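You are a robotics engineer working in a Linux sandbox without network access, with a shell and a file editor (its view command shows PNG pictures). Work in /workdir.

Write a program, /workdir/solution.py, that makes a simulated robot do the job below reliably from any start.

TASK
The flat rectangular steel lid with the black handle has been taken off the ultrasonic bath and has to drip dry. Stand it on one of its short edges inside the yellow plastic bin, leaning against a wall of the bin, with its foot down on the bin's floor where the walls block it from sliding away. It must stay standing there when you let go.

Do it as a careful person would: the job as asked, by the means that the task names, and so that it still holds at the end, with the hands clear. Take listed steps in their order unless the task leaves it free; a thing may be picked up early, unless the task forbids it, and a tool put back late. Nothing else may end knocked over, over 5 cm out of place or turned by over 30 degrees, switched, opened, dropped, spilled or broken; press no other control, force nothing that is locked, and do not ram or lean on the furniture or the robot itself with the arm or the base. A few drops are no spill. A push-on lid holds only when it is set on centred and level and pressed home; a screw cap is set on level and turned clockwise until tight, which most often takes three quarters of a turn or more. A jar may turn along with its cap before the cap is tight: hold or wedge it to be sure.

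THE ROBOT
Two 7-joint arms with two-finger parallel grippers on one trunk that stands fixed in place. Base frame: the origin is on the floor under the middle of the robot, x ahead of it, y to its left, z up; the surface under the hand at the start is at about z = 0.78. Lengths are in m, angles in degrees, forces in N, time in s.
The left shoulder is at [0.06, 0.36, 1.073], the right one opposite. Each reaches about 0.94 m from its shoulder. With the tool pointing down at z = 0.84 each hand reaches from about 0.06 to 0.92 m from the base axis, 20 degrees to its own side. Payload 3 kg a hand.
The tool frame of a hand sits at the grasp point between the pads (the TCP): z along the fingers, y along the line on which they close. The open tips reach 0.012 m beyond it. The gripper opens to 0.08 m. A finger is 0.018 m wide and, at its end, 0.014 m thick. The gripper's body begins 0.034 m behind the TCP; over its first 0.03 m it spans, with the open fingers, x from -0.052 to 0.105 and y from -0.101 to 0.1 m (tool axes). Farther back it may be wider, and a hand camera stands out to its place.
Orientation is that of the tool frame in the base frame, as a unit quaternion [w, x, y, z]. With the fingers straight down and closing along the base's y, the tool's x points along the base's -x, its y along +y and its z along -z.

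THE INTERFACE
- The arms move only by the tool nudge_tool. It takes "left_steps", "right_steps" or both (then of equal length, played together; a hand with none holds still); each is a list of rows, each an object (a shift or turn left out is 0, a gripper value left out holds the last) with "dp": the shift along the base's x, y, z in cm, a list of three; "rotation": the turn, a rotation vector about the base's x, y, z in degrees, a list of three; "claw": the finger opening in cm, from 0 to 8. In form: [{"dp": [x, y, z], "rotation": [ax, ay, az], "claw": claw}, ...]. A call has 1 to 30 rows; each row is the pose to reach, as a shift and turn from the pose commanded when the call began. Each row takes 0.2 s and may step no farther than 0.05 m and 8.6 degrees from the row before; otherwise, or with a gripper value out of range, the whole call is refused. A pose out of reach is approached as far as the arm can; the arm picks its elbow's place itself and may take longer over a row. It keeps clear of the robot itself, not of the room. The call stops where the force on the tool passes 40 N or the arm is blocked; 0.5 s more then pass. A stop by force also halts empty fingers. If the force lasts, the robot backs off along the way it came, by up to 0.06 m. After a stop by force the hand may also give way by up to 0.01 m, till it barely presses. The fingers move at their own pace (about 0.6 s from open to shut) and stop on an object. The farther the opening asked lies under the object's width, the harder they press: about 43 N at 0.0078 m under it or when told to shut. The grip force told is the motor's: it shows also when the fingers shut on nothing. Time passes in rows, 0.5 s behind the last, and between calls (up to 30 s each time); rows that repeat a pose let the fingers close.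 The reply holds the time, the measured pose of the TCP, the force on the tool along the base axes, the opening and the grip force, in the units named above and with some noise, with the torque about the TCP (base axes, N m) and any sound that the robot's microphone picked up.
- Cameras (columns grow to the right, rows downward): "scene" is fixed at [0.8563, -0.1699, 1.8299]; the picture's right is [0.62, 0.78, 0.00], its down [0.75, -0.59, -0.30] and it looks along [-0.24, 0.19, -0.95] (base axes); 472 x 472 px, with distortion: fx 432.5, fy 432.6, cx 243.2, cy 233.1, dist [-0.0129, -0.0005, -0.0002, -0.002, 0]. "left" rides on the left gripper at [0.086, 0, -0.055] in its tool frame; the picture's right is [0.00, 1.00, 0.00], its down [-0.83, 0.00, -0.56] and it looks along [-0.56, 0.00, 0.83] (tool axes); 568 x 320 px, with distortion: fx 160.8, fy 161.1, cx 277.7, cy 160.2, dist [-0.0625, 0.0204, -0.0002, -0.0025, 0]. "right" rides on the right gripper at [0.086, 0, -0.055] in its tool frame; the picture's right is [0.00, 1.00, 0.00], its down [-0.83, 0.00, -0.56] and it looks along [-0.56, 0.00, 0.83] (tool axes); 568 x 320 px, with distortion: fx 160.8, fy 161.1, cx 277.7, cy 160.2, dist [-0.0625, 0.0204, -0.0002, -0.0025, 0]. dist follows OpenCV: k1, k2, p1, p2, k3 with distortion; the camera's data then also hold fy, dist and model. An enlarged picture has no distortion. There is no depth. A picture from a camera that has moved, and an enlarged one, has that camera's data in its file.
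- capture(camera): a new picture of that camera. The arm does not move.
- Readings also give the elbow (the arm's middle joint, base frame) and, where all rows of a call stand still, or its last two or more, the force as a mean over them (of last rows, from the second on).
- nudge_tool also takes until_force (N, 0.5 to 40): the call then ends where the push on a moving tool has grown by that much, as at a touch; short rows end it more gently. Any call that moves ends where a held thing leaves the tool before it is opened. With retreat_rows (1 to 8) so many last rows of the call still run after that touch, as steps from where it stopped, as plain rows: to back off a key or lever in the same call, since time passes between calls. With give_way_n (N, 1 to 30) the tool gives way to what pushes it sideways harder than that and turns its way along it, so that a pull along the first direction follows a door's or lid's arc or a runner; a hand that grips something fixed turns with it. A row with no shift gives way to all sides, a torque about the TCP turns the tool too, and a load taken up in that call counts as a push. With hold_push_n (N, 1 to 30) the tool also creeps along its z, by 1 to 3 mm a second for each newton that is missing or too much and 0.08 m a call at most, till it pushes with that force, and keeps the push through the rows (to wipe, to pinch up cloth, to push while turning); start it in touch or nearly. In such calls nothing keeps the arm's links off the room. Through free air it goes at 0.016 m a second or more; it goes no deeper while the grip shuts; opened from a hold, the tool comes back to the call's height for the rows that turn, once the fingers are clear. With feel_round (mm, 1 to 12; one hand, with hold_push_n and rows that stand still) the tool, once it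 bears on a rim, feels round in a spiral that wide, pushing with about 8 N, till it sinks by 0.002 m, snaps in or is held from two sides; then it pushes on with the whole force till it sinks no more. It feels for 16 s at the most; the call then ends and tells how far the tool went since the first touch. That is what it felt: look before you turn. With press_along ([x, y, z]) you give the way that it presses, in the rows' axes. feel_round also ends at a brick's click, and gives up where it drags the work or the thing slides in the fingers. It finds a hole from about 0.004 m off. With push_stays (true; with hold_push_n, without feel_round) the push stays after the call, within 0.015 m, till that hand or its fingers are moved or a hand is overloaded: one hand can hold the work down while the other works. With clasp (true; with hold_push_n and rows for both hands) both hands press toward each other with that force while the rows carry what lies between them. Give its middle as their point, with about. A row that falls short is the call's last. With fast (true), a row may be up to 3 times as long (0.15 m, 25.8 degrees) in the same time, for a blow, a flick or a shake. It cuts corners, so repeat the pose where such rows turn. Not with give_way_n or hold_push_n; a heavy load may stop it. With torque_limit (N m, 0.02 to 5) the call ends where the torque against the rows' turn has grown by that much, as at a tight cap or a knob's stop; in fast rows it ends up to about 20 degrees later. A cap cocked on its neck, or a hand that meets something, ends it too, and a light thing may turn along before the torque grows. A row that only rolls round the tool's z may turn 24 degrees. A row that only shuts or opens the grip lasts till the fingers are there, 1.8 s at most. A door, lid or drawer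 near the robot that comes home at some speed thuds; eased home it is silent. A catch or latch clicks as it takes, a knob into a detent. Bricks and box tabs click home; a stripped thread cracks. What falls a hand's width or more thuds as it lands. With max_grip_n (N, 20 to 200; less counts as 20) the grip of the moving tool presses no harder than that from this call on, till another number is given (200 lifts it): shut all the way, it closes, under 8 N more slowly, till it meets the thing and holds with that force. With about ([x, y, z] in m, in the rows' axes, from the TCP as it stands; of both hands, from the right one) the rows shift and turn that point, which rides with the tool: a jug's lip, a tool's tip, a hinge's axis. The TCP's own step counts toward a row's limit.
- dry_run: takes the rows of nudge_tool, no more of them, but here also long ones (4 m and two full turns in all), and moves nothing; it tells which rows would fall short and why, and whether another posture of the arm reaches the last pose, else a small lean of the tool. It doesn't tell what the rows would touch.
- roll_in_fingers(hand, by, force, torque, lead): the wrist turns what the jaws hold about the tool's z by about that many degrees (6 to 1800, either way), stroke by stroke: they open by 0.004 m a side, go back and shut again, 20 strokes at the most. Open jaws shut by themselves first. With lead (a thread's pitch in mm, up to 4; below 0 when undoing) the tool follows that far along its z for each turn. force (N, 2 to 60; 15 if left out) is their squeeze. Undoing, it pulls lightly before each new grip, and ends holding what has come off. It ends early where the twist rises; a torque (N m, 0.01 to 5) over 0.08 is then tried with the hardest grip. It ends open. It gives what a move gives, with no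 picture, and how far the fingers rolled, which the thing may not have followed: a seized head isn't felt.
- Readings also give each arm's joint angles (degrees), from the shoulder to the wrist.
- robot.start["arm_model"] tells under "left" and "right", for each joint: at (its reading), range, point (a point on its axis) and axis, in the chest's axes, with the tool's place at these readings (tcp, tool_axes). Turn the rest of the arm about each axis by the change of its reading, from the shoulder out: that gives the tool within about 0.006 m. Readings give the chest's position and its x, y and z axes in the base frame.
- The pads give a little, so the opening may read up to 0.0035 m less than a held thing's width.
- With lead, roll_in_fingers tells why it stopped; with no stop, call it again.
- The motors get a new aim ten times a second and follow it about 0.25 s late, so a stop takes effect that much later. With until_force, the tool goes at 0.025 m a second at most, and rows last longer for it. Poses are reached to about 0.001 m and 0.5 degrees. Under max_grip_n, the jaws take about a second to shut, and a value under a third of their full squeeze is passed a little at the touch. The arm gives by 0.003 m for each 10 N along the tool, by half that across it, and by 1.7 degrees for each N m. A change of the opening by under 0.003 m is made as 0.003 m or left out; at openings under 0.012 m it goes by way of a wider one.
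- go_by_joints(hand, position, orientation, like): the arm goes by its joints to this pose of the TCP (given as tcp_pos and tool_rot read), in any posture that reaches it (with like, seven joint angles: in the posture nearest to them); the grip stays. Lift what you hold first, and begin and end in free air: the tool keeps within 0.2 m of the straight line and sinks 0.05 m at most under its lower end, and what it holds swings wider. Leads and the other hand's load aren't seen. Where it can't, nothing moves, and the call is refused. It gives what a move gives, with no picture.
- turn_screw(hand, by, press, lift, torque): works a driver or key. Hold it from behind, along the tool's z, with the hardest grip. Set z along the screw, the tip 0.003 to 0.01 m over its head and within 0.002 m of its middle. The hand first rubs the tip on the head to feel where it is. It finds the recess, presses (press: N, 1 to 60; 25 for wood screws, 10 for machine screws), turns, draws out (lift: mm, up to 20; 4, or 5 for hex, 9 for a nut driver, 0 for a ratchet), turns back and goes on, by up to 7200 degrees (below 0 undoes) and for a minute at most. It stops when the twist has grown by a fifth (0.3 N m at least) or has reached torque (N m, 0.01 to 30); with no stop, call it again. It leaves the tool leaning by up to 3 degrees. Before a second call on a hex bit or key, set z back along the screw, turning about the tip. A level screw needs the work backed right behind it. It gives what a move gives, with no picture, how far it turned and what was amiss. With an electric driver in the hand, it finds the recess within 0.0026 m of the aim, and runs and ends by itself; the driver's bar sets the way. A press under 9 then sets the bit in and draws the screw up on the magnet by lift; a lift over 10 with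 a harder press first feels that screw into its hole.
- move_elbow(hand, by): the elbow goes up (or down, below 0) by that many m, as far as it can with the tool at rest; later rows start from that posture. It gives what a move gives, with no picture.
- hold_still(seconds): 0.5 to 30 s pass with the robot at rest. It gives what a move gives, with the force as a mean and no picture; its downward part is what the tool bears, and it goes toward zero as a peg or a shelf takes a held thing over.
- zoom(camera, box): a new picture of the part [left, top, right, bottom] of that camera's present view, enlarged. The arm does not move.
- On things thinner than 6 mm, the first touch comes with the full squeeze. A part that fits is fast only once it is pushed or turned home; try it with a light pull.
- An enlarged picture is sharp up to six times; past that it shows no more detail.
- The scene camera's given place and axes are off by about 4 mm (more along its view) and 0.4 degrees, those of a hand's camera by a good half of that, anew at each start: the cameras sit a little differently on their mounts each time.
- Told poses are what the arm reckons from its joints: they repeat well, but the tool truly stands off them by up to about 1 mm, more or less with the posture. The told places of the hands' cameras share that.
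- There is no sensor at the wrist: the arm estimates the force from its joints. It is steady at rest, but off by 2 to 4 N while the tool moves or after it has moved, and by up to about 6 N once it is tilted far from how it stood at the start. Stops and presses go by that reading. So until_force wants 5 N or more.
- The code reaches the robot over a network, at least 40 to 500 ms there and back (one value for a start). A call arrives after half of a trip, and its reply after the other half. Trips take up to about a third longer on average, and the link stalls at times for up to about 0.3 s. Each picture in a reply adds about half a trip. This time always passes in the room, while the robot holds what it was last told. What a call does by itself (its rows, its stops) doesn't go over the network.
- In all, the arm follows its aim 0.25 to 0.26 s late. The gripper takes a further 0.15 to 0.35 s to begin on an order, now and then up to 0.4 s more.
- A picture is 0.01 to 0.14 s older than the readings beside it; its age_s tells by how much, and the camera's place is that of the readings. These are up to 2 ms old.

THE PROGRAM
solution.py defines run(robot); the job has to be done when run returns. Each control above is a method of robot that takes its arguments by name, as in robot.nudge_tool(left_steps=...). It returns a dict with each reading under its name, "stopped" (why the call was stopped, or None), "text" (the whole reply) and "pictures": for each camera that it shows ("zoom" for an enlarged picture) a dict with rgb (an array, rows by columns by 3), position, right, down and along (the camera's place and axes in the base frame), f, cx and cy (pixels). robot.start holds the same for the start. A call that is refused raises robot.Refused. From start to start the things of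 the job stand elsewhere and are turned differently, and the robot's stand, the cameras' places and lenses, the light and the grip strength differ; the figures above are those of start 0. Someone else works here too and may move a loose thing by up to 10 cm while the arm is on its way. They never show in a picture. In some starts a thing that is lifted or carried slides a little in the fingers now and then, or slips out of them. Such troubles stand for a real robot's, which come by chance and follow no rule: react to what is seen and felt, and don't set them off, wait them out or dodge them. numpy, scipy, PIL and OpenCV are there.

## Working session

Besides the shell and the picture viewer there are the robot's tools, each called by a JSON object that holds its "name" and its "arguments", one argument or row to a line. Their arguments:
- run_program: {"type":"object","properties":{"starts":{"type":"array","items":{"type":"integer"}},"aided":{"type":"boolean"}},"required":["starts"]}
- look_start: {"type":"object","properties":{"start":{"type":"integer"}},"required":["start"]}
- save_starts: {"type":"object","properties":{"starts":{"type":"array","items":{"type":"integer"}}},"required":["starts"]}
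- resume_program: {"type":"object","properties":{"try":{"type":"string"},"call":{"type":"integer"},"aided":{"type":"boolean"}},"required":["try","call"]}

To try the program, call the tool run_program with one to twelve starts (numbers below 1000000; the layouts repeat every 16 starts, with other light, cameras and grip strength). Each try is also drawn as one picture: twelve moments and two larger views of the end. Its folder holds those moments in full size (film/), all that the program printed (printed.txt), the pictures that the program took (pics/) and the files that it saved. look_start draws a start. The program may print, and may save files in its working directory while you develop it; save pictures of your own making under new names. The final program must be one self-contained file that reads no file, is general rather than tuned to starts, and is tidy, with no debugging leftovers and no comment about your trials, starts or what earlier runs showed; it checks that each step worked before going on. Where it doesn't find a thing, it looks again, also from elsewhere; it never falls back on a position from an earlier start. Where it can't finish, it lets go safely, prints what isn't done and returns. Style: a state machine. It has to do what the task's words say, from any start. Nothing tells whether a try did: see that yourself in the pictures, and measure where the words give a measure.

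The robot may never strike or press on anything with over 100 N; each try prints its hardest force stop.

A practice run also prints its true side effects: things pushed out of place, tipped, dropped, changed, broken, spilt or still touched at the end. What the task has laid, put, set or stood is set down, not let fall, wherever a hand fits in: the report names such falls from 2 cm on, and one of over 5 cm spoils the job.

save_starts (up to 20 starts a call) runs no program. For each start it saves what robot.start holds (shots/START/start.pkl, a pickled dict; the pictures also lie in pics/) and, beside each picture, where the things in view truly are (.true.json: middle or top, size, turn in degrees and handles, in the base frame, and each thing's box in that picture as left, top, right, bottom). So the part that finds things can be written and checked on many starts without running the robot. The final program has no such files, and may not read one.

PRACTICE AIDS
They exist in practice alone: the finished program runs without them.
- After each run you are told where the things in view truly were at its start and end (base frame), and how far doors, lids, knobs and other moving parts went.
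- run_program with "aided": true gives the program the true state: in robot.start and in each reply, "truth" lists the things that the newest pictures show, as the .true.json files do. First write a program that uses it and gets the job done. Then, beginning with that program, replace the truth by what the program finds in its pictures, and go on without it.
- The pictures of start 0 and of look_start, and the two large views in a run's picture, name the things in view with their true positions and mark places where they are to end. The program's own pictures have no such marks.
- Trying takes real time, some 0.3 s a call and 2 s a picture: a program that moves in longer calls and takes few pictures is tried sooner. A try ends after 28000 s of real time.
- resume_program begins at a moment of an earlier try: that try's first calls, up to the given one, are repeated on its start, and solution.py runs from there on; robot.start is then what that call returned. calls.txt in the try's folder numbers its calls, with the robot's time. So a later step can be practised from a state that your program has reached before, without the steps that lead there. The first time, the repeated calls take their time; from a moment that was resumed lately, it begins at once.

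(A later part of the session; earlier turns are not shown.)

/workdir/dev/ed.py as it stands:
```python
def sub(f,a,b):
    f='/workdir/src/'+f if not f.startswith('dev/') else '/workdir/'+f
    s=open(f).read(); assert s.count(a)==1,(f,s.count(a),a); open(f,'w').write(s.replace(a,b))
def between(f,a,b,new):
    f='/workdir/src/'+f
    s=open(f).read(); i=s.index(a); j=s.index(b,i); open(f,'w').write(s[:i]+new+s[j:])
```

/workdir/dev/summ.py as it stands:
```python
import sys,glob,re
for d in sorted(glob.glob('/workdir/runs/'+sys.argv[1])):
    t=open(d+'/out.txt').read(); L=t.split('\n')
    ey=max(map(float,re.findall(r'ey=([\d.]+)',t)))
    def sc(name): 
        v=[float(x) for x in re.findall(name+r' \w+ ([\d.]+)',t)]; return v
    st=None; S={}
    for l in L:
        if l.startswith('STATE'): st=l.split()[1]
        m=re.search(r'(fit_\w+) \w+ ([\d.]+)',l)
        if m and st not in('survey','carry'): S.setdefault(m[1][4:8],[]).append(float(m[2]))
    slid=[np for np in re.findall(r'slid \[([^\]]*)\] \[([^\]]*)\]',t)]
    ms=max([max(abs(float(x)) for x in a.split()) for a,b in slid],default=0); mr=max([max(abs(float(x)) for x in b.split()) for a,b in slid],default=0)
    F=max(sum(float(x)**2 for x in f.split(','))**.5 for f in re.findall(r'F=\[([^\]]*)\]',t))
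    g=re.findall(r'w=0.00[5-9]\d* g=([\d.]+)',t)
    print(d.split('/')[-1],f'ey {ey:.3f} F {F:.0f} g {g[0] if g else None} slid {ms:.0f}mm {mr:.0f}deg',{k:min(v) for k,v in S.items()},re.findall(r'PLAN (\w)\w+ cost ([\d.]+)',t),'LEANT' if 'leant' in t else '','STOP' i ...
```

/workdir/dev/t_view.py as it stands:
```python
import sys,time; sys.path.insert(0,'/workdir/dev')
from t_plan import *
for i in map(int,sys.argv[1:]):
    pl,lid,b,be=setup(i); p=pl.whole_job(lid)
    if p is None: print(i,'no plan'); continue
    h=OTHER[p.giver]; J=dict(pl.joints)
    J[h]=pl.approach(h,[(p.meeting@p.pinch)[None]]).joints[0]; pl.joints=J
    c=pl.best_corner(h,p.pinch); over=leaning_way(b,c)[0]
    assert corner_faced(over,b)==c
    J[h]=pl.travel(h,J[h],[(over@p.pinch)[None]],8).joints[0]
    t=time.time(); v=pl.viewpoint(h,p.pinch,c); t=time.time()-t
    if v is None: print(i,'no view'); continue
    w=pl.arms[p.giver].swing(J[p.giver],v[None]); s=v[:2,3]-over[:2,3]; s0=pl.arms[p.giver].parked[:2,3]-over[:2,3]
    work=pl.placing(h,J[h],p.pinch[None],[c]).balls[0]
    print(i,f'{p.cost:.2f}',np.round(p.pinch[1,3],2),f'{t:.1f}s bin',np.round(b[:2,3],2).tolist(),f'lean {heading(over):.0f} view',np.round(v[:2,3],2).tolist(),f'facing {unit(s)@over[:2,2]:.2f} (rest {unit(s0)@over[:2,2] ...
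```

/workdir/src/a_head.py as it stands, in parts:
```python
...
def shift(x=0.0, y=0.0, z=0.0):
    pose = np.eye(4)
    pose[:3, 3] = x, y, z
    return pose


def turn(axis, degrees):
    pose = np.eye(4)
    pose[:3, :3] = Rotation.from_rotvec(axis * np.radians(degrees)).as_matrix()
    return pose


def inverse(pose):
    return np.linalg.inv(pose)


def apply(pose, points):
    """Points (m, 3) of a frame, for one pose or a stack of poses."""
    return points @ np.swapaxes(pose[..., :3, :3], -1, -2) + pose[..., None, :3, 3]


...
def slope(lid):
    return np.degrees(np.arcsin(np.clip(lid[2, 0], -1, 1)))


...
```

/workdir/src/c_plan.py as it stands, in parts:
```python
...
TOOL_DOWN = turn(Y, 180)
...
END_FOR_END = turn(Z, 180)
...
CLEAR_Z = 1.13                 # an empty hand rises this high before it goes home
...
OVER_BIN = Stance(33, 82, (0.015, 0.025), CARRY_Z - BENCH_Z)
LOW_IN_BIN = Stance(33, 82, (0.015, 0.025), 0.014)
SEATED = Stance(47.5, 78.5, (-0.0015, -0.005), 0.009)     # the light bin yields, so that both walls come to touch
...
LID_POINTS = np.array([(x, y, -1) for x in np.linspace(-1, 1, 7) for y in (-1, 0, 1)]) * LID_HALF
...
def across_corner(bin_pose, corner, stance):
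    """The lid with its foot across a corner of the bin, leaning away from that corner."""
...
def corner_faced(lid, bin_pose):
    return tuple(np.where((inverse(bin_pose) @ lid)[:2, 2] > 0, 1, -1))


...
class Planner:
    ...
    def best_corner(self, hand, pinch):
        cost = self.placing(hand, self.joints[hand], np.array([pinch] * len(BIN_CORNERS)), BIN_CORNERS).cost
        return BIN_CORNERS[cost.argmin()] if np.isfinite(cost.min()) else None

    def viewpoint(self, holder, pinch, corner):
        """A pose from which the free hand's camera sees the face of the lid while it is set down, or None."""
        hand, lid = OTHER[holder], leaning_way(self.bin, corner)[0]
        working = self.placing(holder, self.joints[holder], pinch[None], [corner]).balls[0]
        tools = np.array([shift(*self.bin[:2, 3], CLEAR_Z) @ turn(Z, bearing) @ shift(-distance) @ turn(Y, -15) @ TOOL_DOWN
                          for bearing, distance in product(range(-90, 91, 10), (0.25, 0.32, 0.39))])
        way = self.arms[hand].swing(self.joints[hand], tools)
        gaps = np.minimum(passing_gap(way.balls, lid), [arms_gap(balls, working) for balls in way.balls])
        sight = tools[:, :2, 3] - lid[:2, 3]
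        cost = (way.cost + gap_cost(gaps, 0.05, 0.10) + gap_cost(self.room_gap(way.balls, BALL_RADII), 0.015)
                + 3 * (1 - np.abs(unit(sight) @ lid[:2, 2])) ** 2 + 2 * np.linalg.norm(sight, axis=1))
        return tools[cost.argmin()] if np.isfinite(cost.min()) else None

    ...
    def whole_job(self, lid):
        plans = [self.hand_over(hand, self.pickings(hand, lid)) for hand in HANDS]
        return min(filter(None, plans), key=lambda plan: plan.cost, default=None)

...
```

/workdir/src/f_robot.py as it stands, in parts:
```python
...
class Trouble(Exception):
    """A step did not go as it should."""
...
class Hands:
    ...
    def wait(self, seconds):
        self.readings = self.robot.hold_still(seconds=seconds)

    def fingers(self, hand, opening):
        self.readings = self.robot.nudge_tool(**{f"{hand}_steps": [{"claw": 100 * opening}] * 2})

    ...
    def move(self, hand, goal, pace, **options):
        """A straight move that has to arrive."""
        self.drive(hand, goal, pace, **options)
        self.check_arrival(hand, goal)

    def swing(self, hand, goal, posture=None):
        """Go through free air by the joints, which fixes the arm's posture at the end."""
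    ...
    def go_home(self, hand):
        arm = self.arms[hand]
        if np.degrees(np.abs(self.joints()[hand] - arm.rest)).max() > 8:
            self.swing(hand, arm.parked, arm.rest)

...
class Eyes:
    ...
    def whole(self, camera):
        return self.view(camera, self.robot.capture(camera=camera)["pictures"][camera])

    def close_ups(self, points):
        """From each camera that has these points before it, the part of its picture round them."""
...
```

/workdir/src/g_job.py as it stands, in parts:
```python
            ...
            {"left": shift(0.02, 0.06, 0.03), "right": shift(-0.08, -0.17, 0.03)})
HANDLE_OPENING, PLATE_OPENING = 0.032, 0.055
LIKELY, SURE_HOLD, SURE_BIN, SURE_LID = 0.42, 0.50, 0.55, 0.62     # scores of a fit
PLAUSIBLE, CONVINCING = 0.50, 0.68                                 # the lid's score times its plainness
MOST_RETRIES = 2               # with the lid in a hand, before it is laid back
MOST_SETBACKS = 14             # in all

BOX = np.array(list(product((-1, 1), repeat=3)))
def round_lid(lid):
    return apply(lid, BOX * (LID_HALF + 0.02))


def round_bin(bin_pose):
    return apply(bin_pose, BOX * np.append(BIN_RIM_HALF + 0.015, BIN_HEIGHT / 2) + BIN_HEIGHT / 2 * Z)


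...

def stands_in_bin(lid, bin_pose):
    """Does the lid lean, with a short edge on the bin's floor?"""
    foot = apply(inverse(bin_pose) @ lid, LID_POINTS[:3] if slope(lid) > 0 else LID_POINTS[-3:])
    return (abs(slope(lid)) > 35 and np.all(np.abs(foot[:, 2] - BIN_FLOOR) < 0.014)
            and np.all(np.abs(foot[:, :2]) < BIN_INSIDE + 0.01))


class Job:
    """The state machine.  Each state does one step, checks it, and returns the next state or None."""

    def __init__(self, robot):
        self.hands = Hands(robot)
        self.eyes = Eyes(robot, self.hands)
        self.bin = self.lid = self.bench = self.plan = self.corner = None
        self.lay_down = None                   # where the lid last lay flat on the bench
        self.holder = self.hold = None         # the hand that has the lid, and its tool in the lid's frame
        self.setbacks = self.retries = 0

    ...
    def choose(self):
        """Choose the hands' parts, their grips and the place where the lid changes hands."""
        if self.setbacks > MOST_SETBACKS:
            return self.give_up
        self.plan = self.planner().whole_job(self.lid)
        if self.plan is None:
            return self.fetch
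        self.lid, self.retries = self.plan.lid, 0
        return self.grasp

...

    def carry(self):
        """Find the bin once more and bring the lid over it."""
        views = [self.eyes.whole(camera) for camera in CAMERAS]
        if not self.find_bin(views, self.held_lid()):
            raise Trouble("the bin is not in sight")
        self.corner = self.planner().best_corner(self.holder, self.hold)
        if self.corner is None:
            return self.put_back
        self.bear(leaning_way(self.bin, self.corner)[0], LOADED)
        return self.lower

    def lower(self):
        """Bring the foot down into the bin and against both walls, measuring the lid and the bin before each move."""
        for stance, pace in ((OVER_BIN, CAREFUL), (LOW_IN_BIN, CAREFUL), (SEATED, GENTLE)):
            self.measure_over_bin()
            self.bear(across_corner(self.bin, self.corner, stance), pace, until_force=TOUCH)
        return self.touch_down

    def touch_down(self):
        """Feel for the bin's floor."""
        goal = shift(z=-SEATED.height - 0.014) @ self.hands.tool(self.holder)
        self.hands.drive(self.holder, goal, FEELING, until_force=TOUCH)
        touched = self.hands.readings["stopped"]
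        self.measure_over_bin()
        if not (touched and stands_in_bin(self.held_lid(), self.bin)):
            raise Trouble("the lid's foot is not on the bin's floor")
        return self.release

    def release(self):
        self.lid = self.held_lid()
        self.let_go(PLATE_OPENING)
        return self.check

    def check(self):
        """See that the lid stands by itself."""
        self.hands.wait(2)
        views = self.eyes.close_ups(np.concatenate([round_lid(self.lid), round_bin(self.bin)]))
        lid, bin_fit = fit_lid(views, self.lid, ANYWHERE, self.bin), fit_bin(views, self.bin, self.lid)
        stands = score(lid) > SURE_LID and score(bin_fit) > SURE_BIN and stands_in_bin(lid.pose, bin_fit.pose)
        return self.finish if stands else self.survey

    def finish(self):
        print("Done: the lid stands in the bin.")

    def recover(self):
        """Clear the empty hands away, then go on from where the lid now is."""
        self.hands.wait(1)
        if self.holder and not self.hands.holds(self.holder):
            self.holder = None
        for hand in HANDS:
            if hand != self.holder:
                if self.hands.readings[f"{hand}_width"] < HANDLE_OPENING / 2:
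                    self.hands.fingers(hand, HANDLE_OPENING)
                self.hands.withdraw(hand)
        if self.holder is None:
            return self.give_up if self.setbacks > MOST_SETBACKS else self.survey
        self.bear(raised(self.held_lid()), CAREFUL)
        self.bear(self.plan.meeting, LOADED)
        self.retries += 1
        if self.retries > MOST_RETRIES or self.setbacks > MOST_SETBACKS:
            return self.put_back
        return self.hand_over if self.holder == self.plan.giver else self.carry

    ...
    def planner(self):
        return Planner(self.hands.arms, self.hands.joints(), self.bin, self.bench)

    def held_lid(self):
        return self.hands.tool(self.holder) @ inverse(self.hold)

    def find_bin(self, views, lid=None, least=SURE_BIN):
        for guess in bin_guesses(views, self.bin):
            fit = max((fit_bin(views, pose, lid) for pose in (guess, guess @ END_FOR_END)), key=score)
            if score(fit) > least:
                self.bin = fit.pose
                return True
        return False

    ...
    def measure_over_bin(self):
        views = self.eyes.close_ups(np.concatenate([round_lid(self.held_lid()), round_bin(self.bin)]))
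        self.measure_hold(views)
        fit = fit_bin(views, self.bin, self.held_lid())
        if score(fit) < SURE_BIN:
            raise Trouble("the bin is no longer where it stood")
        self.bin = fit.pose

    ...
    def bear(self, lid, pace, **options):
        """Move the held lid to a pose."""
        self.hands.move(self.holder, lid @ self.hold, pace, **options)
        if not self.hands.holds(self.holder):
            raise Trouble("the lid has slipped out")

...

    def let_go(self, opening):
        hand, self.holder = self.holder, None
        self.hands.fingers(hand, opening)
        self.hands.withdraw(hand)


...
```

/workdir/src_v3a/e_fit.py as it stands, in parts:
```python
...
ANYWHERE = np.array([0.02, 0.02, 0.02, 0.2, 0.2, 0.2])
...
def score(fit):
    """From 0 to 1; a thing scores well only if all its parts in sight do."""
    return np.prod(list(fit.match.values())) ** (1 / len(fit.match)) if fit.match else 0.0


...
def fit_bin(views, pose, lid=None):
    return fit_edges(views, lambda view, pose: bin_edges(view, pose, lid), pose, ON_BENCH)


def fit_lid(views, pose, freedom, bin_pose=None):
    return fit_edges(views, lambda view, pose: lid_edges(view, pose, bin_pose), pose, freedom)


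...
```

```bash
cd /workdir && cat > /tmp/e3.py <<'EOF'
import sys; sys.path.insert(0,'/workdir/dev')
from ed import *
sub('c_plan.py','''        tools = np.array([shift(*self.bin[:2, 3], CLEAR_Z) @ turn(Z, bearing) @ shift(-distance) @ turn(Y, -15) @ TOOL_DOWN
                          for bearing, distance in product(range(-90, 91, 10), (0.25, 0.32, 0.39))])
''','''        tools = np.array([shift(*self.bin[:2, 3], CLEAR_Z) @ turn(Z, bearing) @ shift(-distance) @ turn(Y, -35)
                          for bearing, distance in product(range(-90, 91, 10), (0.25, 0.32, 0.39))]) @ TOOL_DOWN
''')
sub('e_fit.py','''def fit_lid(views, pose, freedom, bin_pose=None):''','''def fit_bin_either_way(views, pose, lid):
    """The bin's low front is hard to tell from its back, so the fit turns it round only for a clear gain."""
    same, turned = fit_bin(views, pose, lid), fit_bin(views, pose @ END_FOR_END, lid)
    return turned if score(turned) > score(same) + 0.015 else same


def fit_lid(views, pose, freedom, bin_pose=None):''')
sub('g_job.py','''            fit = max((fit_bin(views, pose, lid) for pose in (guess, guess @ END_FOR_END)), key=score)
''','''            fit = fit_bin_either_way(views, guess, lid)
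''')
sub('g_job.py','''        fit = fit_bin(views, self.bin, self.held_lid())
''','''        fit = fit_bin_either_way(views, self.bin, self.held_lid())
''')
between('g_job.py','def stands_in_bin','class Job','''def leans_in_bin(lid, bin_pose):
    """Does the lid lean, however low, with a short edge on the bin's floor?"""
    foot = apply(inverse(bin_pose) @ lid, LID_POINTS[:3] if slope(lid) > 0 else LID_POINTS[-3:])
    return (abs(slope(lid)) > 35 and np.all(np.abs(foot[:, 2] - BIN_FLOOR) < 0.014)
            and np.all(np.abs(foot[:, :2]) < BIN_INSIDE + 0.01))


def stands_in_bin(lid, bin_pose):
    return leans_in_bin(lid, bin_pose) and abs(slope(lid)) > 62


''')
sub('g_job.py','self.bench = self.plan = self.corner = None','self.bench = self.plan = None')
sub('g_job.py','self.setbacks = self.retries = 0','self.setbacks = self.retries = self.releases = 0')
sub('g_job.py','''MOST_SETBACKS = 14             # in all
''','''MOST_RELEASES = 2              # in the bin, for each shifts it a little
MOST_SETBACKS = 14             # in all
''')
sub('g_job.py','''HANDLE_OPENING, PLATE_OPENING = 0.032, 0.055
''','''HANDLE_OPENING, PLATE_OPENING = 0.032, 0.055
EASING_OPENINGS = (0.010, 0.014, 0.019, 0.028)
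''')
between('g_job.py','        if self.setbacks > MOST_SETBACKS:\n            return self.give_up\n        self.plan','        self.lid, self.retries','''        may_go_on = self.setbacks <= MOST_SETBACKS and self.releases < MOST_RELEASES
        self.plan = self.planner().whole_job(self.lid) if may_go_on else None
        if self.plan is None:
            if leans_in_bin(self.lid, self.bin):
                return self.finish
            return self.fetch if may_go_on else self.give_up
''')
between('g_job.py','    def carry(self):','    def touch_down','''    def carry(self):
        """Find the bin once more, bring the lid over it, and send the free hand to where its camera sees both."""
        views = [self.eyes.whole(camera) for camera in CAMERAS]
        if not self.find_bin(views, self.held_lid()):
            raise Trouble("the bin is not in sight")
        corner = self.planner().best_corner(self.holder, self.hold)
        if corner is None:
            return self.put_back
        self.bear(across_corner(self.bin, corner, OVER_BIN), LOADED)
        viewpoint = self.planner().viewpoint(self.holder, self.hold, corner)
        if viewpoint is not None:
            self.hands.swing(OTHER[self.holder], viewpoint)
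        return self.lower

    def lower(self):
        """Bring the foot down into the bin and against both walls, measuring the lid and the bin before each move."""
        for stance, pace in ((OVER_BIN, CAREFUL), (LOW_IN_BIN, CAREFUL), (SEATED, GENTLE)):
            self.measure_over_bin()
            corner = corner_faced(self.held_lid(), self.bin)
            self.bear(across_corner(self.bin, corner, stance), pace, until_force=TOUCH)
        return self.touch_down

''')
between('g_job.py','    def release(self):','    def recover','''    def release(self):
        """Open the fingers little by little, so that the lid settles on the wall without a jolt."""
        self.hands.go_home(OTHER[self.holder])
        self.lid = self.held_lid()
        self.releases += 1
        self.let_go(*EASING_OPENINGS, PLATE_OPENING)
        return self.check

    def check(self):
        """See that the lid stands by itself."""
        self.hands.wait(2)
        views = self.eyes.close_ups(np.concatenate([round_lid(self.lid), round_bin(self.bin)]))
        lid, bin_fit = fit_lid(views, self.lid, ANYWHERE, self.bin), fit_bin(views, self.bin, self.lid)
        self.lid = lid.pose
        stands = score(lid) > SURE_LID and score(bin_fit) > SURE_BIN and stands_in_bin(lid.pose, bin_fit.pose)
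        return self.finish if stands else self.survey

    def finish(self):
        print(f"Done: the lid leans in the bin, {90 - abs(slope(self.lid)):.0f} degrees from upright.")

''')
sub('g_job.py','''    def let_go(self, opening):
        hand, self.holder = self.holder, None
        self.hands.fingers(hand, opening)
''','''    def let_go(self, *openings):
        hand, self.holder = self.holder, None
        for opening in openings:
            self.hands.fingers(hand, opening)
''')
EOF
python /tmp/e3.py; cat > dev/force_watch.py <<'EOF'

_check=Job.check; _release=Job.release
def _rel(self,tag):
    P=self.hands.robot; P.capture(camera='scene'); L,B=P.T['bath lid'],P.T['parts bin']
    c=apply(inverse(shift(*B['centre'][:2],0.78)@turn(Z,B['yaw'])),np.array([L['centre']]))[0]
    print('WATCH',tag,'tilt',L['tilt'],'yaw',(L['yaw']-B['yaw']+90)%180-90,'c',np.round(1000*c).tolist(),'bin',B['centre'][:2],B['yaw'],B['tilt'])
def release(self):
    _rel(self,'held'); return _release(self)
def check(self):
    _rel(self,'free'); r=_check(self); self.hands.wait(10); _rel(self,'later'); return r
Job.check=check; Job.release=release
EOF
(python dev/t_view.py 0 1 2 3 4 5 6 7 > /tmp/a.txt & python dev/t_view.py 8 9 10 11 12 13 14 15 > /tmp/b.txt; wait); cat /tmp/a.txt /tmp/b.txt; cat src/*.py dev/force_watch.py dev/harness.py > solution.py
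```

```text
0 2.03 0.0 0.2s bin [0.74, -0.15] lean -96 view [0.62, 0.06] facing 0.82 (rest 0.85) d 0.25 arms 0.138 room 0.050 lid 0.21 [-34, 1, 60, 119, 33, 35, -57]
1 3.06 0.0 0.2s bin [0.85, -0.13] lean -102 view [0.77, 0.1] facing 0.86 (rest 0.67) d 0.25 arms 0.148 room 0.023 lid 0.22 [-9, 28, 31, 83, 17, 51, -63]
2 5.03 0.06 0.2s bin [0.85, -0.1] lean 109 view [0.65, 0.15] facing -0.91 (rest -0.93) d 0.32 arms 0.076 room 0.045 lid 0.27 [-44, -2, 61, 121, 36, 35, -58]
3 4.89 -0.06 0.3s bin [0.82, -0.02] lean -73 view [0.66, 0.18] facing 0.90 (rest 0.90) d 0.26 arms 0.077 room 0.043 lid 0.24 [-47, -1, 61, 120, 35, 37, -60]
4 2.56 0.0 0.4s bin [0.81, -0.1] lean -144 view [0.44, 0.03] facing -0.54 (rest 0.04) d 0.39 arms 0.111 room 0.065 lid 0.28 [-12, -37, 54, 144, 33, 29, 0]
5 4.18 -0.06 0.9s bin [0.86, -0.02] lean -107 view [0.66, 0.22] facing 0.54 (rest 0.47) d 0.33 arms 0.074 room 0.039 lid 0.26 [-52, -4, 61, 120, 41, 41, -67]
6 4.38 0.0 0.3s bin [0.73, 0.05] lean -106 view [0.61, 0.27] facing 0.68 (rest 0.59) d 0.26 arms 0.148 room 0.034 lid 0.21 [-48, -14, 48, 126, 51, 56, -87]
7 3.27 0.0 0.3s bin [0.8, -0.14] lean -121 view [0.76, 0.11] facing 0.74 (rest 0.46) d 0.26 arms 0.149 room 0.020 lid 0.22 [-9, 29, 30, 81, 20, 59, -73]
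8 3.85 0.0 0.2s bin [0.82, -0.11] lean 137 view [0.62, 0.13] facing -0.98 (rest -0.96) d 0.32 arms 0.110 room 0.046 lid 0.28 [-38, -8, 56, 124, 43, 36, -60]
9 2.06 0.0 0.3s bin [0.76, -0.16] lean -157 view [0.39, -0.03] facing -0.73 (rest -0.05) d 0.38 arms 0.086 room 0.072 lid 0.26 [-11, -43, 60, 142, 34, 33, 8]
10 3.60 0.0 0.2s bin [0.78, -0.17] lean -152 view [0.44, 0.03] facing -0.53 (rest 0.01) d 0.38 arms 0.108 room 0.064 lid 0.28 [-7, -35, 50, 145, 39, 28, -15]
11 4.55 -0.06 0.4s bin [0.92, -0.03] lean -99 view [0.67, 0.27] facing 0.67 (rest 0.55) d 0.39 arms 0.149 room 0.026 lid 0.33 [-57, 0, 62, 118, 38, 42, -70]
12 4.76 0.0 0.3s bin [0.76, 0.04] lean -85 view [0.63, 0.25] facing 0.89 (rest 0.81) d 0.26 arms 0.158 room 0.036 lid 0.24 [-54, -9, 56, 122, 47, 52, -83]
13 3.49 0.0 0.3s bin [0.83, -0.17] lean -137 view [0.79, 0.08] facing 0.53 (rest 0.18) d 0.26 arms 0.151 room 0.023 lid 0.20 [-2, 37, 25, 67, 18, 63, -69]
14 2.54 0.0 0.2s bin [0.81, -0.07] lean 176 view [0.62, 0.09] facing -0.81 (rest -0.65) d 0.24 arms 0.102 room 0.050 lid 0.18 [-37, -5, 62, 124, 29, 27, -37]
15 4.70 0.06 0.3s bin [0.88, -0.02] lean 132 view [0.64, 0.19] facing -0.98 (rest -0.99) d 0.32 arms 0.149 room 0.043 lid 0.28 [-42, -10, 56, 126, 42, 34, -55]
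```

{"name": "run_program", "arguments": {
  "starts": [68,71,72,73,74,75,77,79],
  "aided": true
}}

```text
start 68: the program ran to its end; ended at 112 s after 74 calls; force stops 0; side effects: none; picture: runs/027_start68/film.png
truly, at the start (base frame, m): bath lid middle [0.742, 0.259, 0.796], turned -96.0 degrees; parts bin middle [0.808, -0.105, 0.842], turned -111.0 degrees; valve spring middle [0.722, -0.282, 0.805], turned -90.0 degrees; valve spring middle [0.722, -0.324, 0.805], turned -50.0 degrees; engine valve middle [0.78, -0.282, 0.835], turned -90.0 degrees; valve spring middle [0.722, -0.366, 0.805], turned -10.0 degrees; engine valve middle [0.78, -0.324, 0.835], turned -90.0 degrees; engine valve middle [0.78, -0.366, 0.835], turned -90.0 degrees; valve spring middle [0.722, -0.408, 0.805], turned 30.0 degrees; long steel tray middle [0.75, -0.382, 0.791], turned -90.0 degrees; engine valve middle [0.78, -0.408, 0.835], turned -90.0 degrees
truly, at the end (base frame, m): bath lid middle [0.854, -0.128, 0.915], turned -157.0 degrees; parts bin middle [0.82, -0.109, 0.842], turned -113.0 degrees; valve spring middle [0.722, -0.282, 0.805], turned -90.0 degrees; valve spring middle [0.722, -0.324, 0.805], turned -50.0 degrees; valve spring middle [0.722, -0.366, 0.805], turned -10.0 degrees; valve spring middle [0.722, -0.408, 0.805], turned 30.0 degrees
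truly, parts that move: tester probe slides from 0 (shut) to 110 (open) mm: 0 at the start, 0 to 0 on the way, 0 at the end; air valve lever turns from 0 (shut) to 90 (open) degrees: 0 at the start, 0 to 0 on the way, 0 at the end; blow-off hood turns from 0 (shut) to 105 (open) degrees: -0 at the start, -0 to -0 on the way, -0 at the end; air pressure selector turns from -45 (shut) to 45 (open) degrees: 45 at the start, 45 to 45 on the way, 45 at the end; blow-off stop button slides from 0 (shut) to 4 (open) mm: -0 at the start, -0 to -0 on the way, -0 at the end; blow-off start button slides from 0 (shut) to 4 (open) mm: -0 at the start, -0 to -0 on the way, -0 at the end
Done: the lid leans in the bin, 13 degrees from upright.

start 71: the program ran to its end; ended at 138 s after 89 calls; force stops 0; side effects: none; picture: runs/027_start71/film.png
truly, at the start (base frame, m): bath lid middle [0.874, 0.094, 0.796], turned 10.0 degrees; parts bin middle [0.802, -0.139, 0.842], turned 92.0 degrees; tester probe middle [1.027, 0.33, 1.089], slid to 0.0 (shut 0.0, open 0.11); valve spring middle [0.684, -0.38, 0.805], turned -90.0 degrees; valve spring middle [0.684, -0.422, 0.805], turned -50.0 degrees
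truly, at the end (base frame, m): bath lid middle [0.849, -0.139, 0.915], turned 45.0 degrees; parts bin middle [0.808, -0.137, 0.842], turned 91.0 degrees; valve spring middle [0.684, -0.38, 0.805], turned -90.0 degrees; valve spring middle [0.684, -0.422, 0.805], turned -50.0 degrees; engine valve middle [0.742, -0.38, 0.835], turned -90.0 degrees; valve spring middle [0.684, -0.464, 0.805], turned -10.0 degrees
truly, parts that move: tester probe slides from 0 (shut) to 110 (open) mm: 0 at the start, 0 to 0 on the way, 0 at the end; air valve lever turns from 0 (shut) to 90 (open) degrees: 0 at the start, 0 to 0 on the way, 0 at the end; air pressure selector turns from -45 (shut) to 45 (open) degrees: 45 at the start, 45 to 45 on the way, 45 at the end; measure button slides from 0 (shut) to 4 (open) mm: -0 at the start, -0 to -0 on the way, -0 at the end; blow-off hood turns from 0 (shut) to 105 (open) degrees: -0 at the start, -0 to -0 on the way, -0 at the end; blow-off stop button slides from 0 (shut) to 4 (open) mm: -0 at the start, -0 to -0 on the way, -0 at the end; blow-off start button slides from 0 (shut) to 4 (open) mm: -0 at the start, -0 to -0 on the way, -0 at the end
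Setback in grasp: the lid is no longer where it lay | Done: the lid leans in the bin, 12 degrees from upright.

start 72: the program ran to its end; ended at 162 s after 105 calls; force stops 0; side effects: none; picture: runs/027_start72/film.png
truly, at the start (base frame, m): bath lid middle [0.723, 0.248, 0.796], turned -68.0 degrees; parts bin middle [0.825, -0.113, 0.842], turned -10.0 degrees; valve spring middle [0.722, -0.286, 0.805], turned -90.0 degrees; valve spring middle [0.722, -0.328, 0.805], turned -50.0 degrees; engine valve middle [0.78, -0.286, 0.835], turned -90.0 degrees; lab beaker middle [0.78, 0.47, 0.827], turned -90.0 degrees
truly, at the end (base frame, m): bath lid middle [0.826, -0.107, 0.915], turned -143.0 degrees; parts bin middle [0.829, -0.14, 0.842], turned -5.0 degrees; valve spring middle [0.722, -0.289, 0.805], turned -91.0 degrees; valve spring middle [0.722, -0.331, 0.805], turned -51.0 degrees; valve spring middle [0.722, -0.373, 0.805], turned -11.0 degrees; valve spring middle [0.721, -0.415, 0.805], turned 29.0 degrees
truly, parts that move: measure button slides from 0 (shut) to 4 (open) mm: -0 at the start, -0 to -0 on the way, -0 at the end; tester probe slides from 0 (shut) to 110 (open) mm: 0 at the start, 0 to 0 on the way, 0 at the end; air valve lever turns from 0 (shut) to 90 (open) degrees: 0 at the start, 0 to 0 on the way, 0 at the end; blow-off hood turns from 0 (shut) to 105 (open) degrees: -0 at the start, -0 to -0 on the way, -0 at the end; air pressure selector turns from -45 (shut) to 45 (open) degrees: 45 at the start, 45 to 45 on the way, 45 at the end; blow-off stop button slides from 0 (shut) to 4 (open) mm: -0 at the start, -0 to -0 on the way, -0 at the end
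Setback in grasp: the lid is no longer where it lay | Setback in lower: the right hand did not arrive: out of reach | Setback in recover: the right hand did not arrive: out of reach | Done: the lid leans in the bin, 15 degrees from upright.

start 73: the program ran to its end; ended at 121 s after 74 calls; force stops 0; side effects: none; picture: runs/027_start73/film.png
truly, at the start (base frame, m): bath lid middle [0.677, 0.088, 0.796], turned -4.0 degrees; parts bin middle [0.755, -0.162, 0.842], turned 170.0 degrees; valve spring middle [0.672, -0.349, 0.805], turned -90.0 degrees; valve spring middle [0.672, -0.391, 0.805], turned -50.0 degrees; engine valve middle [0.73, -0.349, 0.835], turned -90.0 degrees; engine valve middle [0.73, -0.391, 0.835], turned -90.0 degrees; valve spring middle [0.672, -0.433, 0.805], turned -10.0 degrees; engine valve middle [0.73, -0.433, 0.835], turned -90.0 degrees; valve spring middle [0.672, -0.475, 0.805], turned 30.0 degrees; long steel tray middle [0.7, -0.449, 0.791], turned -90.0 degrees; engine valve middle [0.73, -0.475, 0.835], turned -90.0 degrees
truly, at the end (base frame, m): bath lid middle [0.761, -0.119, 0.915], turned 38.0 degrees; parts bin middle [0.761, -0.156, 0.842], turned 174.0 degrees; valve spring middle [0.672, -0.349, 0.805], turned -90.0 degrees; valve spring middle [0.672, -0.391, 0.805], turned -50.0 degrees; valve spring middle [0.672, -0.433, 0.805], turned -10.0 degrees; engine valve middle [0.73, -0.349, 0.835], turned -90.0 degrees; engine valve middle [0.73, -0.391, 0.835], turned -90.0 degrees; valve spring middle [0.672, -0.475, 0.805], turned 30.0 degrees; engine valve middle [0.73, -0.433, 0.835], turned -90.0 degrees
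truly, parts that move: air pressure selector turns from -45 (shut) to 45 (open) degrees: 45 at the start, 45 to 45 on the way, 45 at the end; air valve lever turns from 0 (shut) to 90 (open) degrees: 0 at the start, 0 to 0 on the way, 0 at the end; tester probe slides from 0 (shut) to 110 (open) mm: 0 at the start, 0 to 0 on the way, 0 at the end; measure button slides from 0 (shut) to 4 (open) mm: -0 at the start, -0 to -0 on the way, -0 at the end; blow-off hood turns from 0 (shut) to 105 (open) degrees: -0 at the start, -0 to -0 on the way, -0 at the end; blow-off start button slides from 0 (shut) to 4 (open) mm: -0 at the start, -0 to -0 on the way, -0 at the end; blow-off stop button slides from 0 (shut) to 4 (open) mm: -0 at the start, -0 to -0 on the way, -0 at the end
Done: the lid leans in the bin, 13 degrees from upright.

start 74: the program ran to its end; ended at 107 s after 74 calls; force stops 0; side effects: none; picture: runs/027_start74/film.png
truly, at the start (base frame, m): bath lid middle [0.881, 0.151, 0.796], turned -53.0 degrees; parts bin middle [0.775, -0.167, 0.842], turned 175.0 degrees; valve spring middle [0.772, -0.391, 0.805], turned -90.0 degrees; valve spring middle [0.772, -0.433, 0.805], turned -50.0 degrees; engine valve middle [0.83, -0.391, 0.835], turned -90.0 degrees; valve spring middle [0.772, -0.475, 0.805], turned -10.0 degrees; engine valve middle [0.83, -0.433, 0.835], turned -90.0 degrees; valve spring middle [0.772, -0.517, 0.805], turned 30.0 degrees; engine valve middle [0.83, -0.475, 0.835], turned -90.0 degrees; long steel tray middle [0.8, -0.491, 0.791], turned -90.0 degrees; engine valve middle [0.83, -0.517, 0.835], turned -90.0 degrees
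truly, at the end (base frame, m): bath lid middle [0.776, -0.122, 0.916], turned -138.0 degrees; parts bin middle [0.775, -0.164, 0.842], turned 176.0 degrees
truly, parts that move: air valve lever turns from 0 (shut) to 90 (open) degrees: 0 at the start, 0 to 0 on the way, 0 at the end; tester probe slides from 0 (shut) to 110 (open) mm: 0 at the start, 0 to 0 on the way, 0 at the end; air pressure selector turns from -45 (shut) to 45 (open) degrees: 45 at the start, 45 to 45 on the way, 45 at the end; measure button slides from 0 (shut) to 4 (open) mm: -0 at the start, -0 to -0 on the way, -0 at the end; blow-off hood turns from 0 (shut) to 105 (open) degrees: -0 at the start, -0 to -0 on the way, -0 at the end; blow-off stop button slides from 0 (shut) to 4 (open) mm: -0 at the start, -0 to -0 on the way, -0 at the end
Done: the lid leans in the bin, 11 degrees from upright.

start 75: the program ran to its end; ended at 125 s after 74 calls; force stops 0; side effects: none; picture: runs/027_start75/film.png
truly, at the start (base frame, m): bath lid middle [0.803, 0.274, 0.796], turned -60.0 degrees; parts bin middle [0.924, -0.033, 0.842], turned -132.0 degrees; valve spring middle [0.772, -0.279, 0.805], turned -90.0 degrees; valve spring middle [0.772, -0.321, 0.805], turned -50.0 degrees; engine valve middle [0.83, -0.279, 0.835], turned -90.0 degrees; valve spring middle [0.772, -0.363, 0.805], turned -10.0 degrees; engine valve middle [0.83, -0.321, 0.835], turned -90.0 degrees; valve spring middle [0.772, -0.405, 0.805], turned 30.0 degrees; engine valve middle [0.83, -0.363, 0.835], turned -90.0 degrees; long steel tray middle [0.8, -0.379, 0.791], turned -90.0 degrees; engine valve middle [0.83, -0.405, 0.835], turned -90.0 degrees
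truly, at the end (base frame, m): bath lid middle [0.885, -0.025, 0.915], turned -83.0 degrees; parts bin middle [0.919, -0.048, 0.842], turned -128.0 degrees
truly, parts that move: measure button slides from 0 (shut) to 4 (open) mm: -0 at the start, -0 to -0 on the way, -0 at the end; tester probe slides from 0 (shut) to 110 (open) mm: 0 at the start, 0 to 0 on the way, 0 at the end; air valve lever turns from 0 (shut) to 90 (open) degrees: 0 at the start, 0 to 0 on the way, 0 at the end; air pressure selector turns from -45 (shut) to 45 (open) degrees: 45 at the start, 45 to 45 on the way, 45 at the end; blow-off hood turns from 0 (shut) to 105 (open) degrees: -0 at the start, -0 to -0 on the way, -0 at the end
Done: the lid leans in the bin, 12 degrees from upright.

start 77: the program ran to its end; ended at 296 s after 200 calls; force stops 0; side effects: none; picture: runs/027_start77/film.png
truly, at the start (base frame, m): bath lid middle [0.791, 0.061, 0.796], turned -4.0 degrees; parts bin middle [0.833, -0.168, 0.842], turned 76.0 degrees; valve spring middle [0.744, -0.38, 0.805], turned -90.0 degrees; valve spring middle [0.744, -0.422, 0.805], turned -50.0 degrees; tester probe middle [1.077, 0.33, 1.089], slid to 0.0 (shut 0.0, open 0.11)
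truly, at the end (base frame, m): bath lid middle [0.872, -0.19, 0.915], turned 36.0 degrees; parts bin middle [0.836, -0.18, 0.842], turned 80.0 degrees; valve spring middle [0.744, -0.38, 0.805], turned -90.0 degrees
truly, parts that move: tester probe slides from 0 (shut) to 110 (open) mm: 0 at the start, 0 to 0 on the way, 0 at the end; air pressure selector turns from -45 (shut) to 45 (open) degrees: 45 at the start, 45 to 45 on the way, 45 at the end; air valve lever turns from 0 (shut) to 90 (open) degrees: 0 at the start, 0 to 0 on the way, 0 at the end; measure button slides from 0 (shut) to 4 (open) mm: -0 at the start, -0 to -0 on the way, -0 at the end; blow-off hood turns from 0 (shut) to 105 (open) degrees: -0 at the start, -0 to -0 on the way, -0 at the end; blow-off stop button slides from 0 (shut) to 4 (open) mm: -0 at the start, -0 to -0 on the way, -0 at the end; blow-off start button slides from 0 (shut) to 4 (open) mm: -0 at the start, -0 to -0 on the way, -0 at the end
Setback in grasp: the lid is no longer where it lay | Setback in lift: the left hand did not arrive: stopped in row 5 (left hand): the held thin | Setback in lift: the left hand did not arrive: stopped in row 5 (left hand): the held thin | Setback in lift: the left hand did not arrive: stopped in row 11 (left hand): the held thi | Setback in carry: the right hand did not arrive: stopped in row 13 (right hand): the held  | Done: the lid leans in the bin, 13 degrees from upright.

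start 79: the program ran to its end; ended at 128 s after 89 calls; force stops 0; side effects: none; picture: runs/027_start79/film.png
truly, at the start (base frame, m): bath lid middle [0.801, 0.275, 0.796], turned 31.0 degrees; parts bin middle [0.881, -0.017, 0.842], turned -81.0 degrees; valve spring middle [0.772, -0.229, 0.805], turned -90.0 degrees; valve spring middle [0.772, -0.271, 0.805], turned -50.0 degrees; engine valve middle [0.83, -0.229, 0.835], turned -90.0 degrees; engine valve middle [0.83, -0.271, 0.835], turned -90.0 degrees; valve spring middle [0.772, -0.313, 0.805], turned -10.0 degrees; engine valve middle [0.83, -0.313, 0.835], turned -90.0 degrees; valve spring middle [0.772, -0.355, 0.805], turned 30.0 degrees
truly, at the end (base frame, m): bath lid middle [0.928, -0.013, 0.916], turned -34.0 degrees; parts bin middle [0.887, -0.022, 0.842], turned -80.0 degrees
truly, parts that move: tester probe slides from 0 (shut) to 110 (open) mm: 0 at the start, 0 to 0 on the way, 0 at the end; air valve lever turns from 0 (shut) to 90 (open) degrees: 0 at the start, 0 to 0 on the way, 0 at the end; rinse water lever turns from 0 (shut) to 80 (open) degrees: 0 at the start, 0 to 0 on the way, 0 at the end; measure button slides from 0 (shut) to 4 (open) mm: -0 at the start, -0 to -0 on the way, -0 at the end; blow-off hood turns from 0 (shut) to 105 (open) degrees: -0 at the start, -0 to -0 on the way, -0 at the end; air pressure selector turns from -45 (shut) to 45 (open) degrees: 45 at the start, 45 to 45 on the way, 45 at the end
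Setback in grasp: the lid is no longer where it lay | Done: the lid leans in the bin, 9 degrees from upright.
```

```bash
cd /workdir && python dev/summ.py '027_*'; grep -E "WATCH (held|later)" runs/027_*/out.txt | cut -c1-200; sed -n '/STATE carry/,/STATE release/p' runs/027_start72/out.txt | cut -c1-240
```

```text
027_start68 ey 0.341 F 4 g 43.1 slid 6mm 1deg {'lyin': 0.86, 'held': 0.78, 'bin': 0.69, 'lid': 0.81} [('l', '2.45')]   
027_start71 ey 0.365 F 7 g 39.6 slid 2mm 0deg {'lyin': 0.26, 'held': 0.76, 'bin': 0.58, 'lid': 0.83} [('l', '3.66'), ('l', '2.12')]   
027_start72 ey 0.352 F 7 g 40.9 slid 2mm 27deg {'lyin': 0.33, 'held': 0.79, 'bin': 0.5, 'lid': 0.82} [('l', '3.59'), ('l', '3.39')]   
027_start73 ey 0.349 F 7 g 44.1 slid 4mm 2deg {'lyin': 0.87, 'held': 0.8, 'bin': 0.68, 'lid': 0.78} [('l', '2.05')]   
027_start74 ey 0.376 F 6 g 21.0 slid 3mm 2deg {'lyin': 0.84, 'held': 0.82, 'bin': 0.68, 'lid': 0.77} [('l', '3.62')]   
027_start75 ey 0.355 F 6 g 36.1 slid 6mm 1deg {'lyin': 0.86, 'held': 0.76, 'bin': 0.71, 'lid': 0.81} [('l', '4.61')]   
027_start77 ey 0.331 F 4 g 27.4 slid 5mm 1deg {'lyin': 0.47, 'held': 0.78, 'bin': 0.71, 'lid': 0.81} [('l', '3.55'), ('l', '5.12'), ('l', '5.06'), ('l', '5.08'), ('l', '5.10'), ('l', '3.24')]   
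027_start79 ey 0.343 F 4 g 41.4 slid 2mm 10deg {'lyin': 0.2, 'held': 0.8, 'bin': 0.68, 'lid': 0.84} [('l', '4.76'), ('l', '5.27')]   
runs/027_start68/out.txt:WATCH held tilt 77 yaw -52.0 c [3.0, 37.0, 137.0] bin [0.82, -0.109] -113.0 0
runs/027_start68/out.txt:WATCH later tilt 77 yaw -44.0 c [4.0, 39.0, 135.0] bin [0.82, -0.109] -113.0 0
runs/027_start71/out.txt:WATCH held tilt 79 yaw -46.0 c [-3.0, -41.0, 136.0] bin [0.808, -0.137] 91.0 0
runs/027_start71/out.txt:WATCH later tilt 78 yaw -46.0 c [-3.0, -41.0, 135.0] bin [0.808, -0.137] 91.0 0
runs/027_start72/out.txt:WATCH held tilt 78 yaw 35.0 c [-5.0, 41.0, 138.0] bin [0.829, -0.14] -5.0 0
runs/027_start72/out.txt:WATCH later tilt 75 yaw 42.0 c [-6.0, 33.0, 135.0] bin [0.829, -0.14] -5.0 0
runs/027_start73/out.txt:WATCH held tilt 79 yaw 42.0 c [4.0, -42.0, 137.0] bin [0.761, -0.156] 173.0 0
runs/027_start73/out.txt:WATCH later tilt 77 yaw 44.0 c [4.0, -37.0, 135.0] bin [0.761, -0.156] 174.0 0
runs/027_start74/out.txt:WATCH held tilt 79 yaw 46.0 c [2.0, -42.0, 136.0] bin [0.775, -0.164] 176.0 0
runs/027_start74/out.txt:WATCH later tilt 79 yaw 46.0 c [2.0, -42.0, 136.0] bin [0.775, -0.164] 176.0 0
runs/027_start75/out.txt:WATCH held tilt 78 yaw 45.0 c [3.0, -41.0, 135.0] bin [0.919, -0.048] -128.0 0
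runs/027_start75/out.txt:WATCH later tilt 78 yaw 45.0 c [3.0, -41.0, 135.0] bin [0.919, -0.048] -128.0 0
runs/027_start77/out.txt:WATCH held tilt 79 yaw -42.0 c [-3.0, -42.0, 136.0] bin [0.836, -0.18] 80.0 0
runs/027_start77/out.txt:WATCH later tilt 77 yaw -44.0 c [-4.0, -37.0, 135.0] bin [0.836, -0.18] 80.0 0
runs/027_start79/out.txt:WATCH held tilt 78 yaw 49.0 c [-1.0, 40.0, 136.0] bin [0.887, -0.022] -80.0 0
runs/027_start79/out.txt:WATCH later tilt 79 yaw 46.0 c [-2.0, 42.0, 136.0] bin [0.887, -0.022] -80.0 0
STATE carry
    #54 fit_bin slr 0.85 0.86/0.84 [0.823, -0.113, 0.78] hd -10 sl -0.0  ERR [-2.2  0.5  0.5] -0.3
    #54 fit_bin slr 0.76 0.69/0.84 [0.823, -0.112, 0.78] hd 169 sl 0.0  ERR [-1.8  1.4  0.5] -0.6
  #55 nudge_tool t=91.2 right n=17 p=[0.8031, -0.1046, 1.1711] F=[0.9, 0.1, -1.1] w=0.0058 g=40.9 q=[2, 44, 36, 48, -29, 80, -19]   
  #56 go_by_joints t=93.5 left n=0 p=[0.6619, 0.0783, 1.1299] F=[2.9, 0.8, 1.5] w=0.0324 g=0.1 q=[-33, 9, 58, 115, 15, 30, -38] like [0, 0, 0, 0, -1, 0, 0] ey=0.351 
STATE lower
    #59 fit_held_lid slr 0.83 0.83/0.84/0.81 [0.848, -0.079, 1.07] hd -149 sl 61.5 slid [1.6 0.3 2.3] [ -0.4 -27.4   0.2] ERR [-0.8  0.6 -1.5] 2.0
    #59 fit_bin slr 0.57 0.37/0.87 [0.823, -0.135, 0.78] hd -9 sl -0.0  ERR [-0.4 10.4  0.5] 0.2
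    #59 fit_bin slr 0.50 0.30/0.82 [0.825, -0.117, 0.78] hd 171 sl 0.0  ERR [ 2.4 27.9  0.5] 0.1
  #60 nudge_tool t=96.2 right n=11 p=[0.8017, -0.1083, 1.1697] F=[0.8, -0.9, -2.7] w=0.0058 g=40.4 q=[11, 55, 32, 25, -32, 94, -24]   
Setback in lower: the right hand did not arrive: out of reach
STATE recover
  #61 hold_still t=97.8   
  #62 nudge_tool t=99.6 left n=6 p=[0.6364, 0.1095, 1.1877] F=[2.8, 1.7, 0.4] w=0.0324 g=0.0 q=[-38, -6, 57, 116, 34, 41, -50]  ey=0.312 
  #63 go_by_joints t=101.4 left n=0 p=[0.503, 0.3489, 1.1888] F=[2.4, -1.5, 1.1] w=0.0324 g=0.0 q=[-26, -23, 23, 123, 9, 79, -5] like [0, 0, 0, 0, 0, 0, 0] ey=0.308 
  #64 nudge_tool t=102.6 right n=2 p=[0.8001, -0.1097, 1.1755] F=[0.3, -1.3, -2.0] w=0.0058 g=40.9 q=[11, 55, 33, 24, -32, 94, -24]   
Setback in recover: the right hand did not arrive: out of reach
STATE recover
  #65 hold_still t=104.2   
  #66 nudge_tool t=105.4 right n=2 p=[0.7979, -0.1104, 1.1811] F=[3.2, -1.5, -2.4] w=0.0058 g=40.6 q=[12, 53, 30, 26, -29, 94, -24]   
  #67 nudge_tool t=109.3 right n=16 p=[0.6047, 0.1244, 1.0513] F=[4.0, -3.3, -2.5] w=0.0058 g=40.8 q=[22, 23, 28, 105, -96, 45, 14]   
STATE carry
    #70 fit_bin slr 0.86 0.88/0.84 [0.823, -0.143, 0.78] hd -9 sl -0.0  ERR [-0.4  1.6  0.5] 0.1
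    #70 fit_bin slr 0.78 0.73/0.84 [0.823, -0.143, 0.78] hd 171 sl 0.0  ERR [-0.3  1.7  0.5] 0.3
  #71 nudge_tool t=113.8 right n=16 p=[0.801, -0.1422, 1.1722] F=[1.4, 0.2, -1.9] w=0.0058 g=41.1 q=[5, 44, 33, 46, -39, 87, -85]   
  #72 go_by_joints t=116.0 left n=0 p=[0.4557, -0.0097, 1.1296] F=[3.7, 2.6, -0.2] w=0.0324 g=0.0 q=[-18, -32, 61, 138, 27, 28, 6] like [0, 0, 0, 0, -1, 0, 1] ey=0.251 
STATE lower
    #75 fit_held_lid slr 0.86 0.85/0.87/0.86 [0.817, -0.138, 1.058] hd -159 sl 81.6 slid [-0.8  0.4  1.2] [0.1 0.7 0.2] ERR [-0.9 -1.  -3. ] 7.7
    #75 fit_bin slr 0.81 0.76/0.86 [0.822, -0.146, 0.78] hd -8 sl -0.0  ERR [-1.1 -0.7  0.5] 0.5
    #75 fit_bin slr 0.78 0.71/0.87 [0.822, -0.142, 0.78] hd 172 sl 0.0  ERR [-0.7  3.2  0.5] 0.7
  #76 nudge_tool t=118.0 right n=2 p=[0.8007, -0.1441, 1.1722] F=[0.6, -1.2, -1.8] w=0.0058 g=40.9 q=[5, 45, 33, 44, -38, 88, -87]   
    #79 fit_held_lid slr 0.85 0.85/0.82/0.89 [0.815, -0.14, 1.059] hd -157 sl 82.0 slid [-0.1  0.3 -0.8] [0.2 0.3 0.1] ERR [-0.5 -1.5 -2.4] 6.6
    #79 fit_bin slr 0.80 0.74/0.85 [0.822, -0.146, 0.78] hd -8 sl -0.0  ERR [-1.3 -0.5  0.5] 0.6
    #79 fit_bin slr 0.79 0.73/0.86 [0.822, -0.142, 0.78] hd 172 sl 0.0  ERR [-0.8  3.3  0.5] 0.9
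  #80 nudge_tool t=124.7 right n=10 p=[0.8009, -0.1446, 1.0423] F=[1.1, -0.7, -0.8] w=0.0058 g=40.7 q=[-3, 43, 35, 69, -41, 69, -78]   
    #83 fit_held_lid slr 0.87 0.87/0.90/0.84 [0.814, -0.139, 0.928] hd -149 sl 82.3 slid [0.8 0.2 1.3] [-0.4 -1.2  0. ] ERR [-1.5 -0.3 -3.6] 15.1
    #83 fit_bin slr 0.80 0.79/0.82 [0.822, -0.146, 0.78] hd -9 sl -0.0  ERR [-1.1 -1.4  0.5] 0.2
    #83 fit_bin slr 0.70 0.60/0.83 [0.822, -0.14, 0.78] hd 171 sl 0.0  ERR [-0.6  4.7  0.5] 0.3
  #84 nudge_tool t=128.5 right n=11 p=[0.8, -0.1184, 1.0354] F=[2.3, -1.6, -0.7] w=0.0058 g=41.4 q=[-6, 42, 38, 75, -42, 59, -88]   
STATE touch_down
  #85 nudge_tool t=131.7 right n=17 p=[0.7997, -0.1192, 1.0254] F=[1.0, -1.1, 0.7] w=0.0058 g=40.9 q=[-6, 42, 38, 76, -42, 57, -87]   stopped in row 13 (right hand): the force on the tool changed by as much as was asked; the commanded pose 
    #88 fit_held_lid slr 0.85 0.82/0.89/0.83 [0.818, -0.108, 0.913] hd -140 sl 78.8 slid [ 1.1  0.1 -0.8] [-0.2  0.1 -0.4] ERR [-0.5 -2.7 -2.6] 9.6
    #88 fit_bin slr 0.82 0.78/0.86 [0.827, -0.14, 0.78] hd -5 sl -0.0  ERR [-1.6  0.   0.5] -0.2
    #88 fit_bin slr 0.71 0.59/0.86 [0.827, -0.139, 0.78] hd 175 sl 0.0  ERR [-1.8  1.2  0.5] -0.2
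STATE release
```

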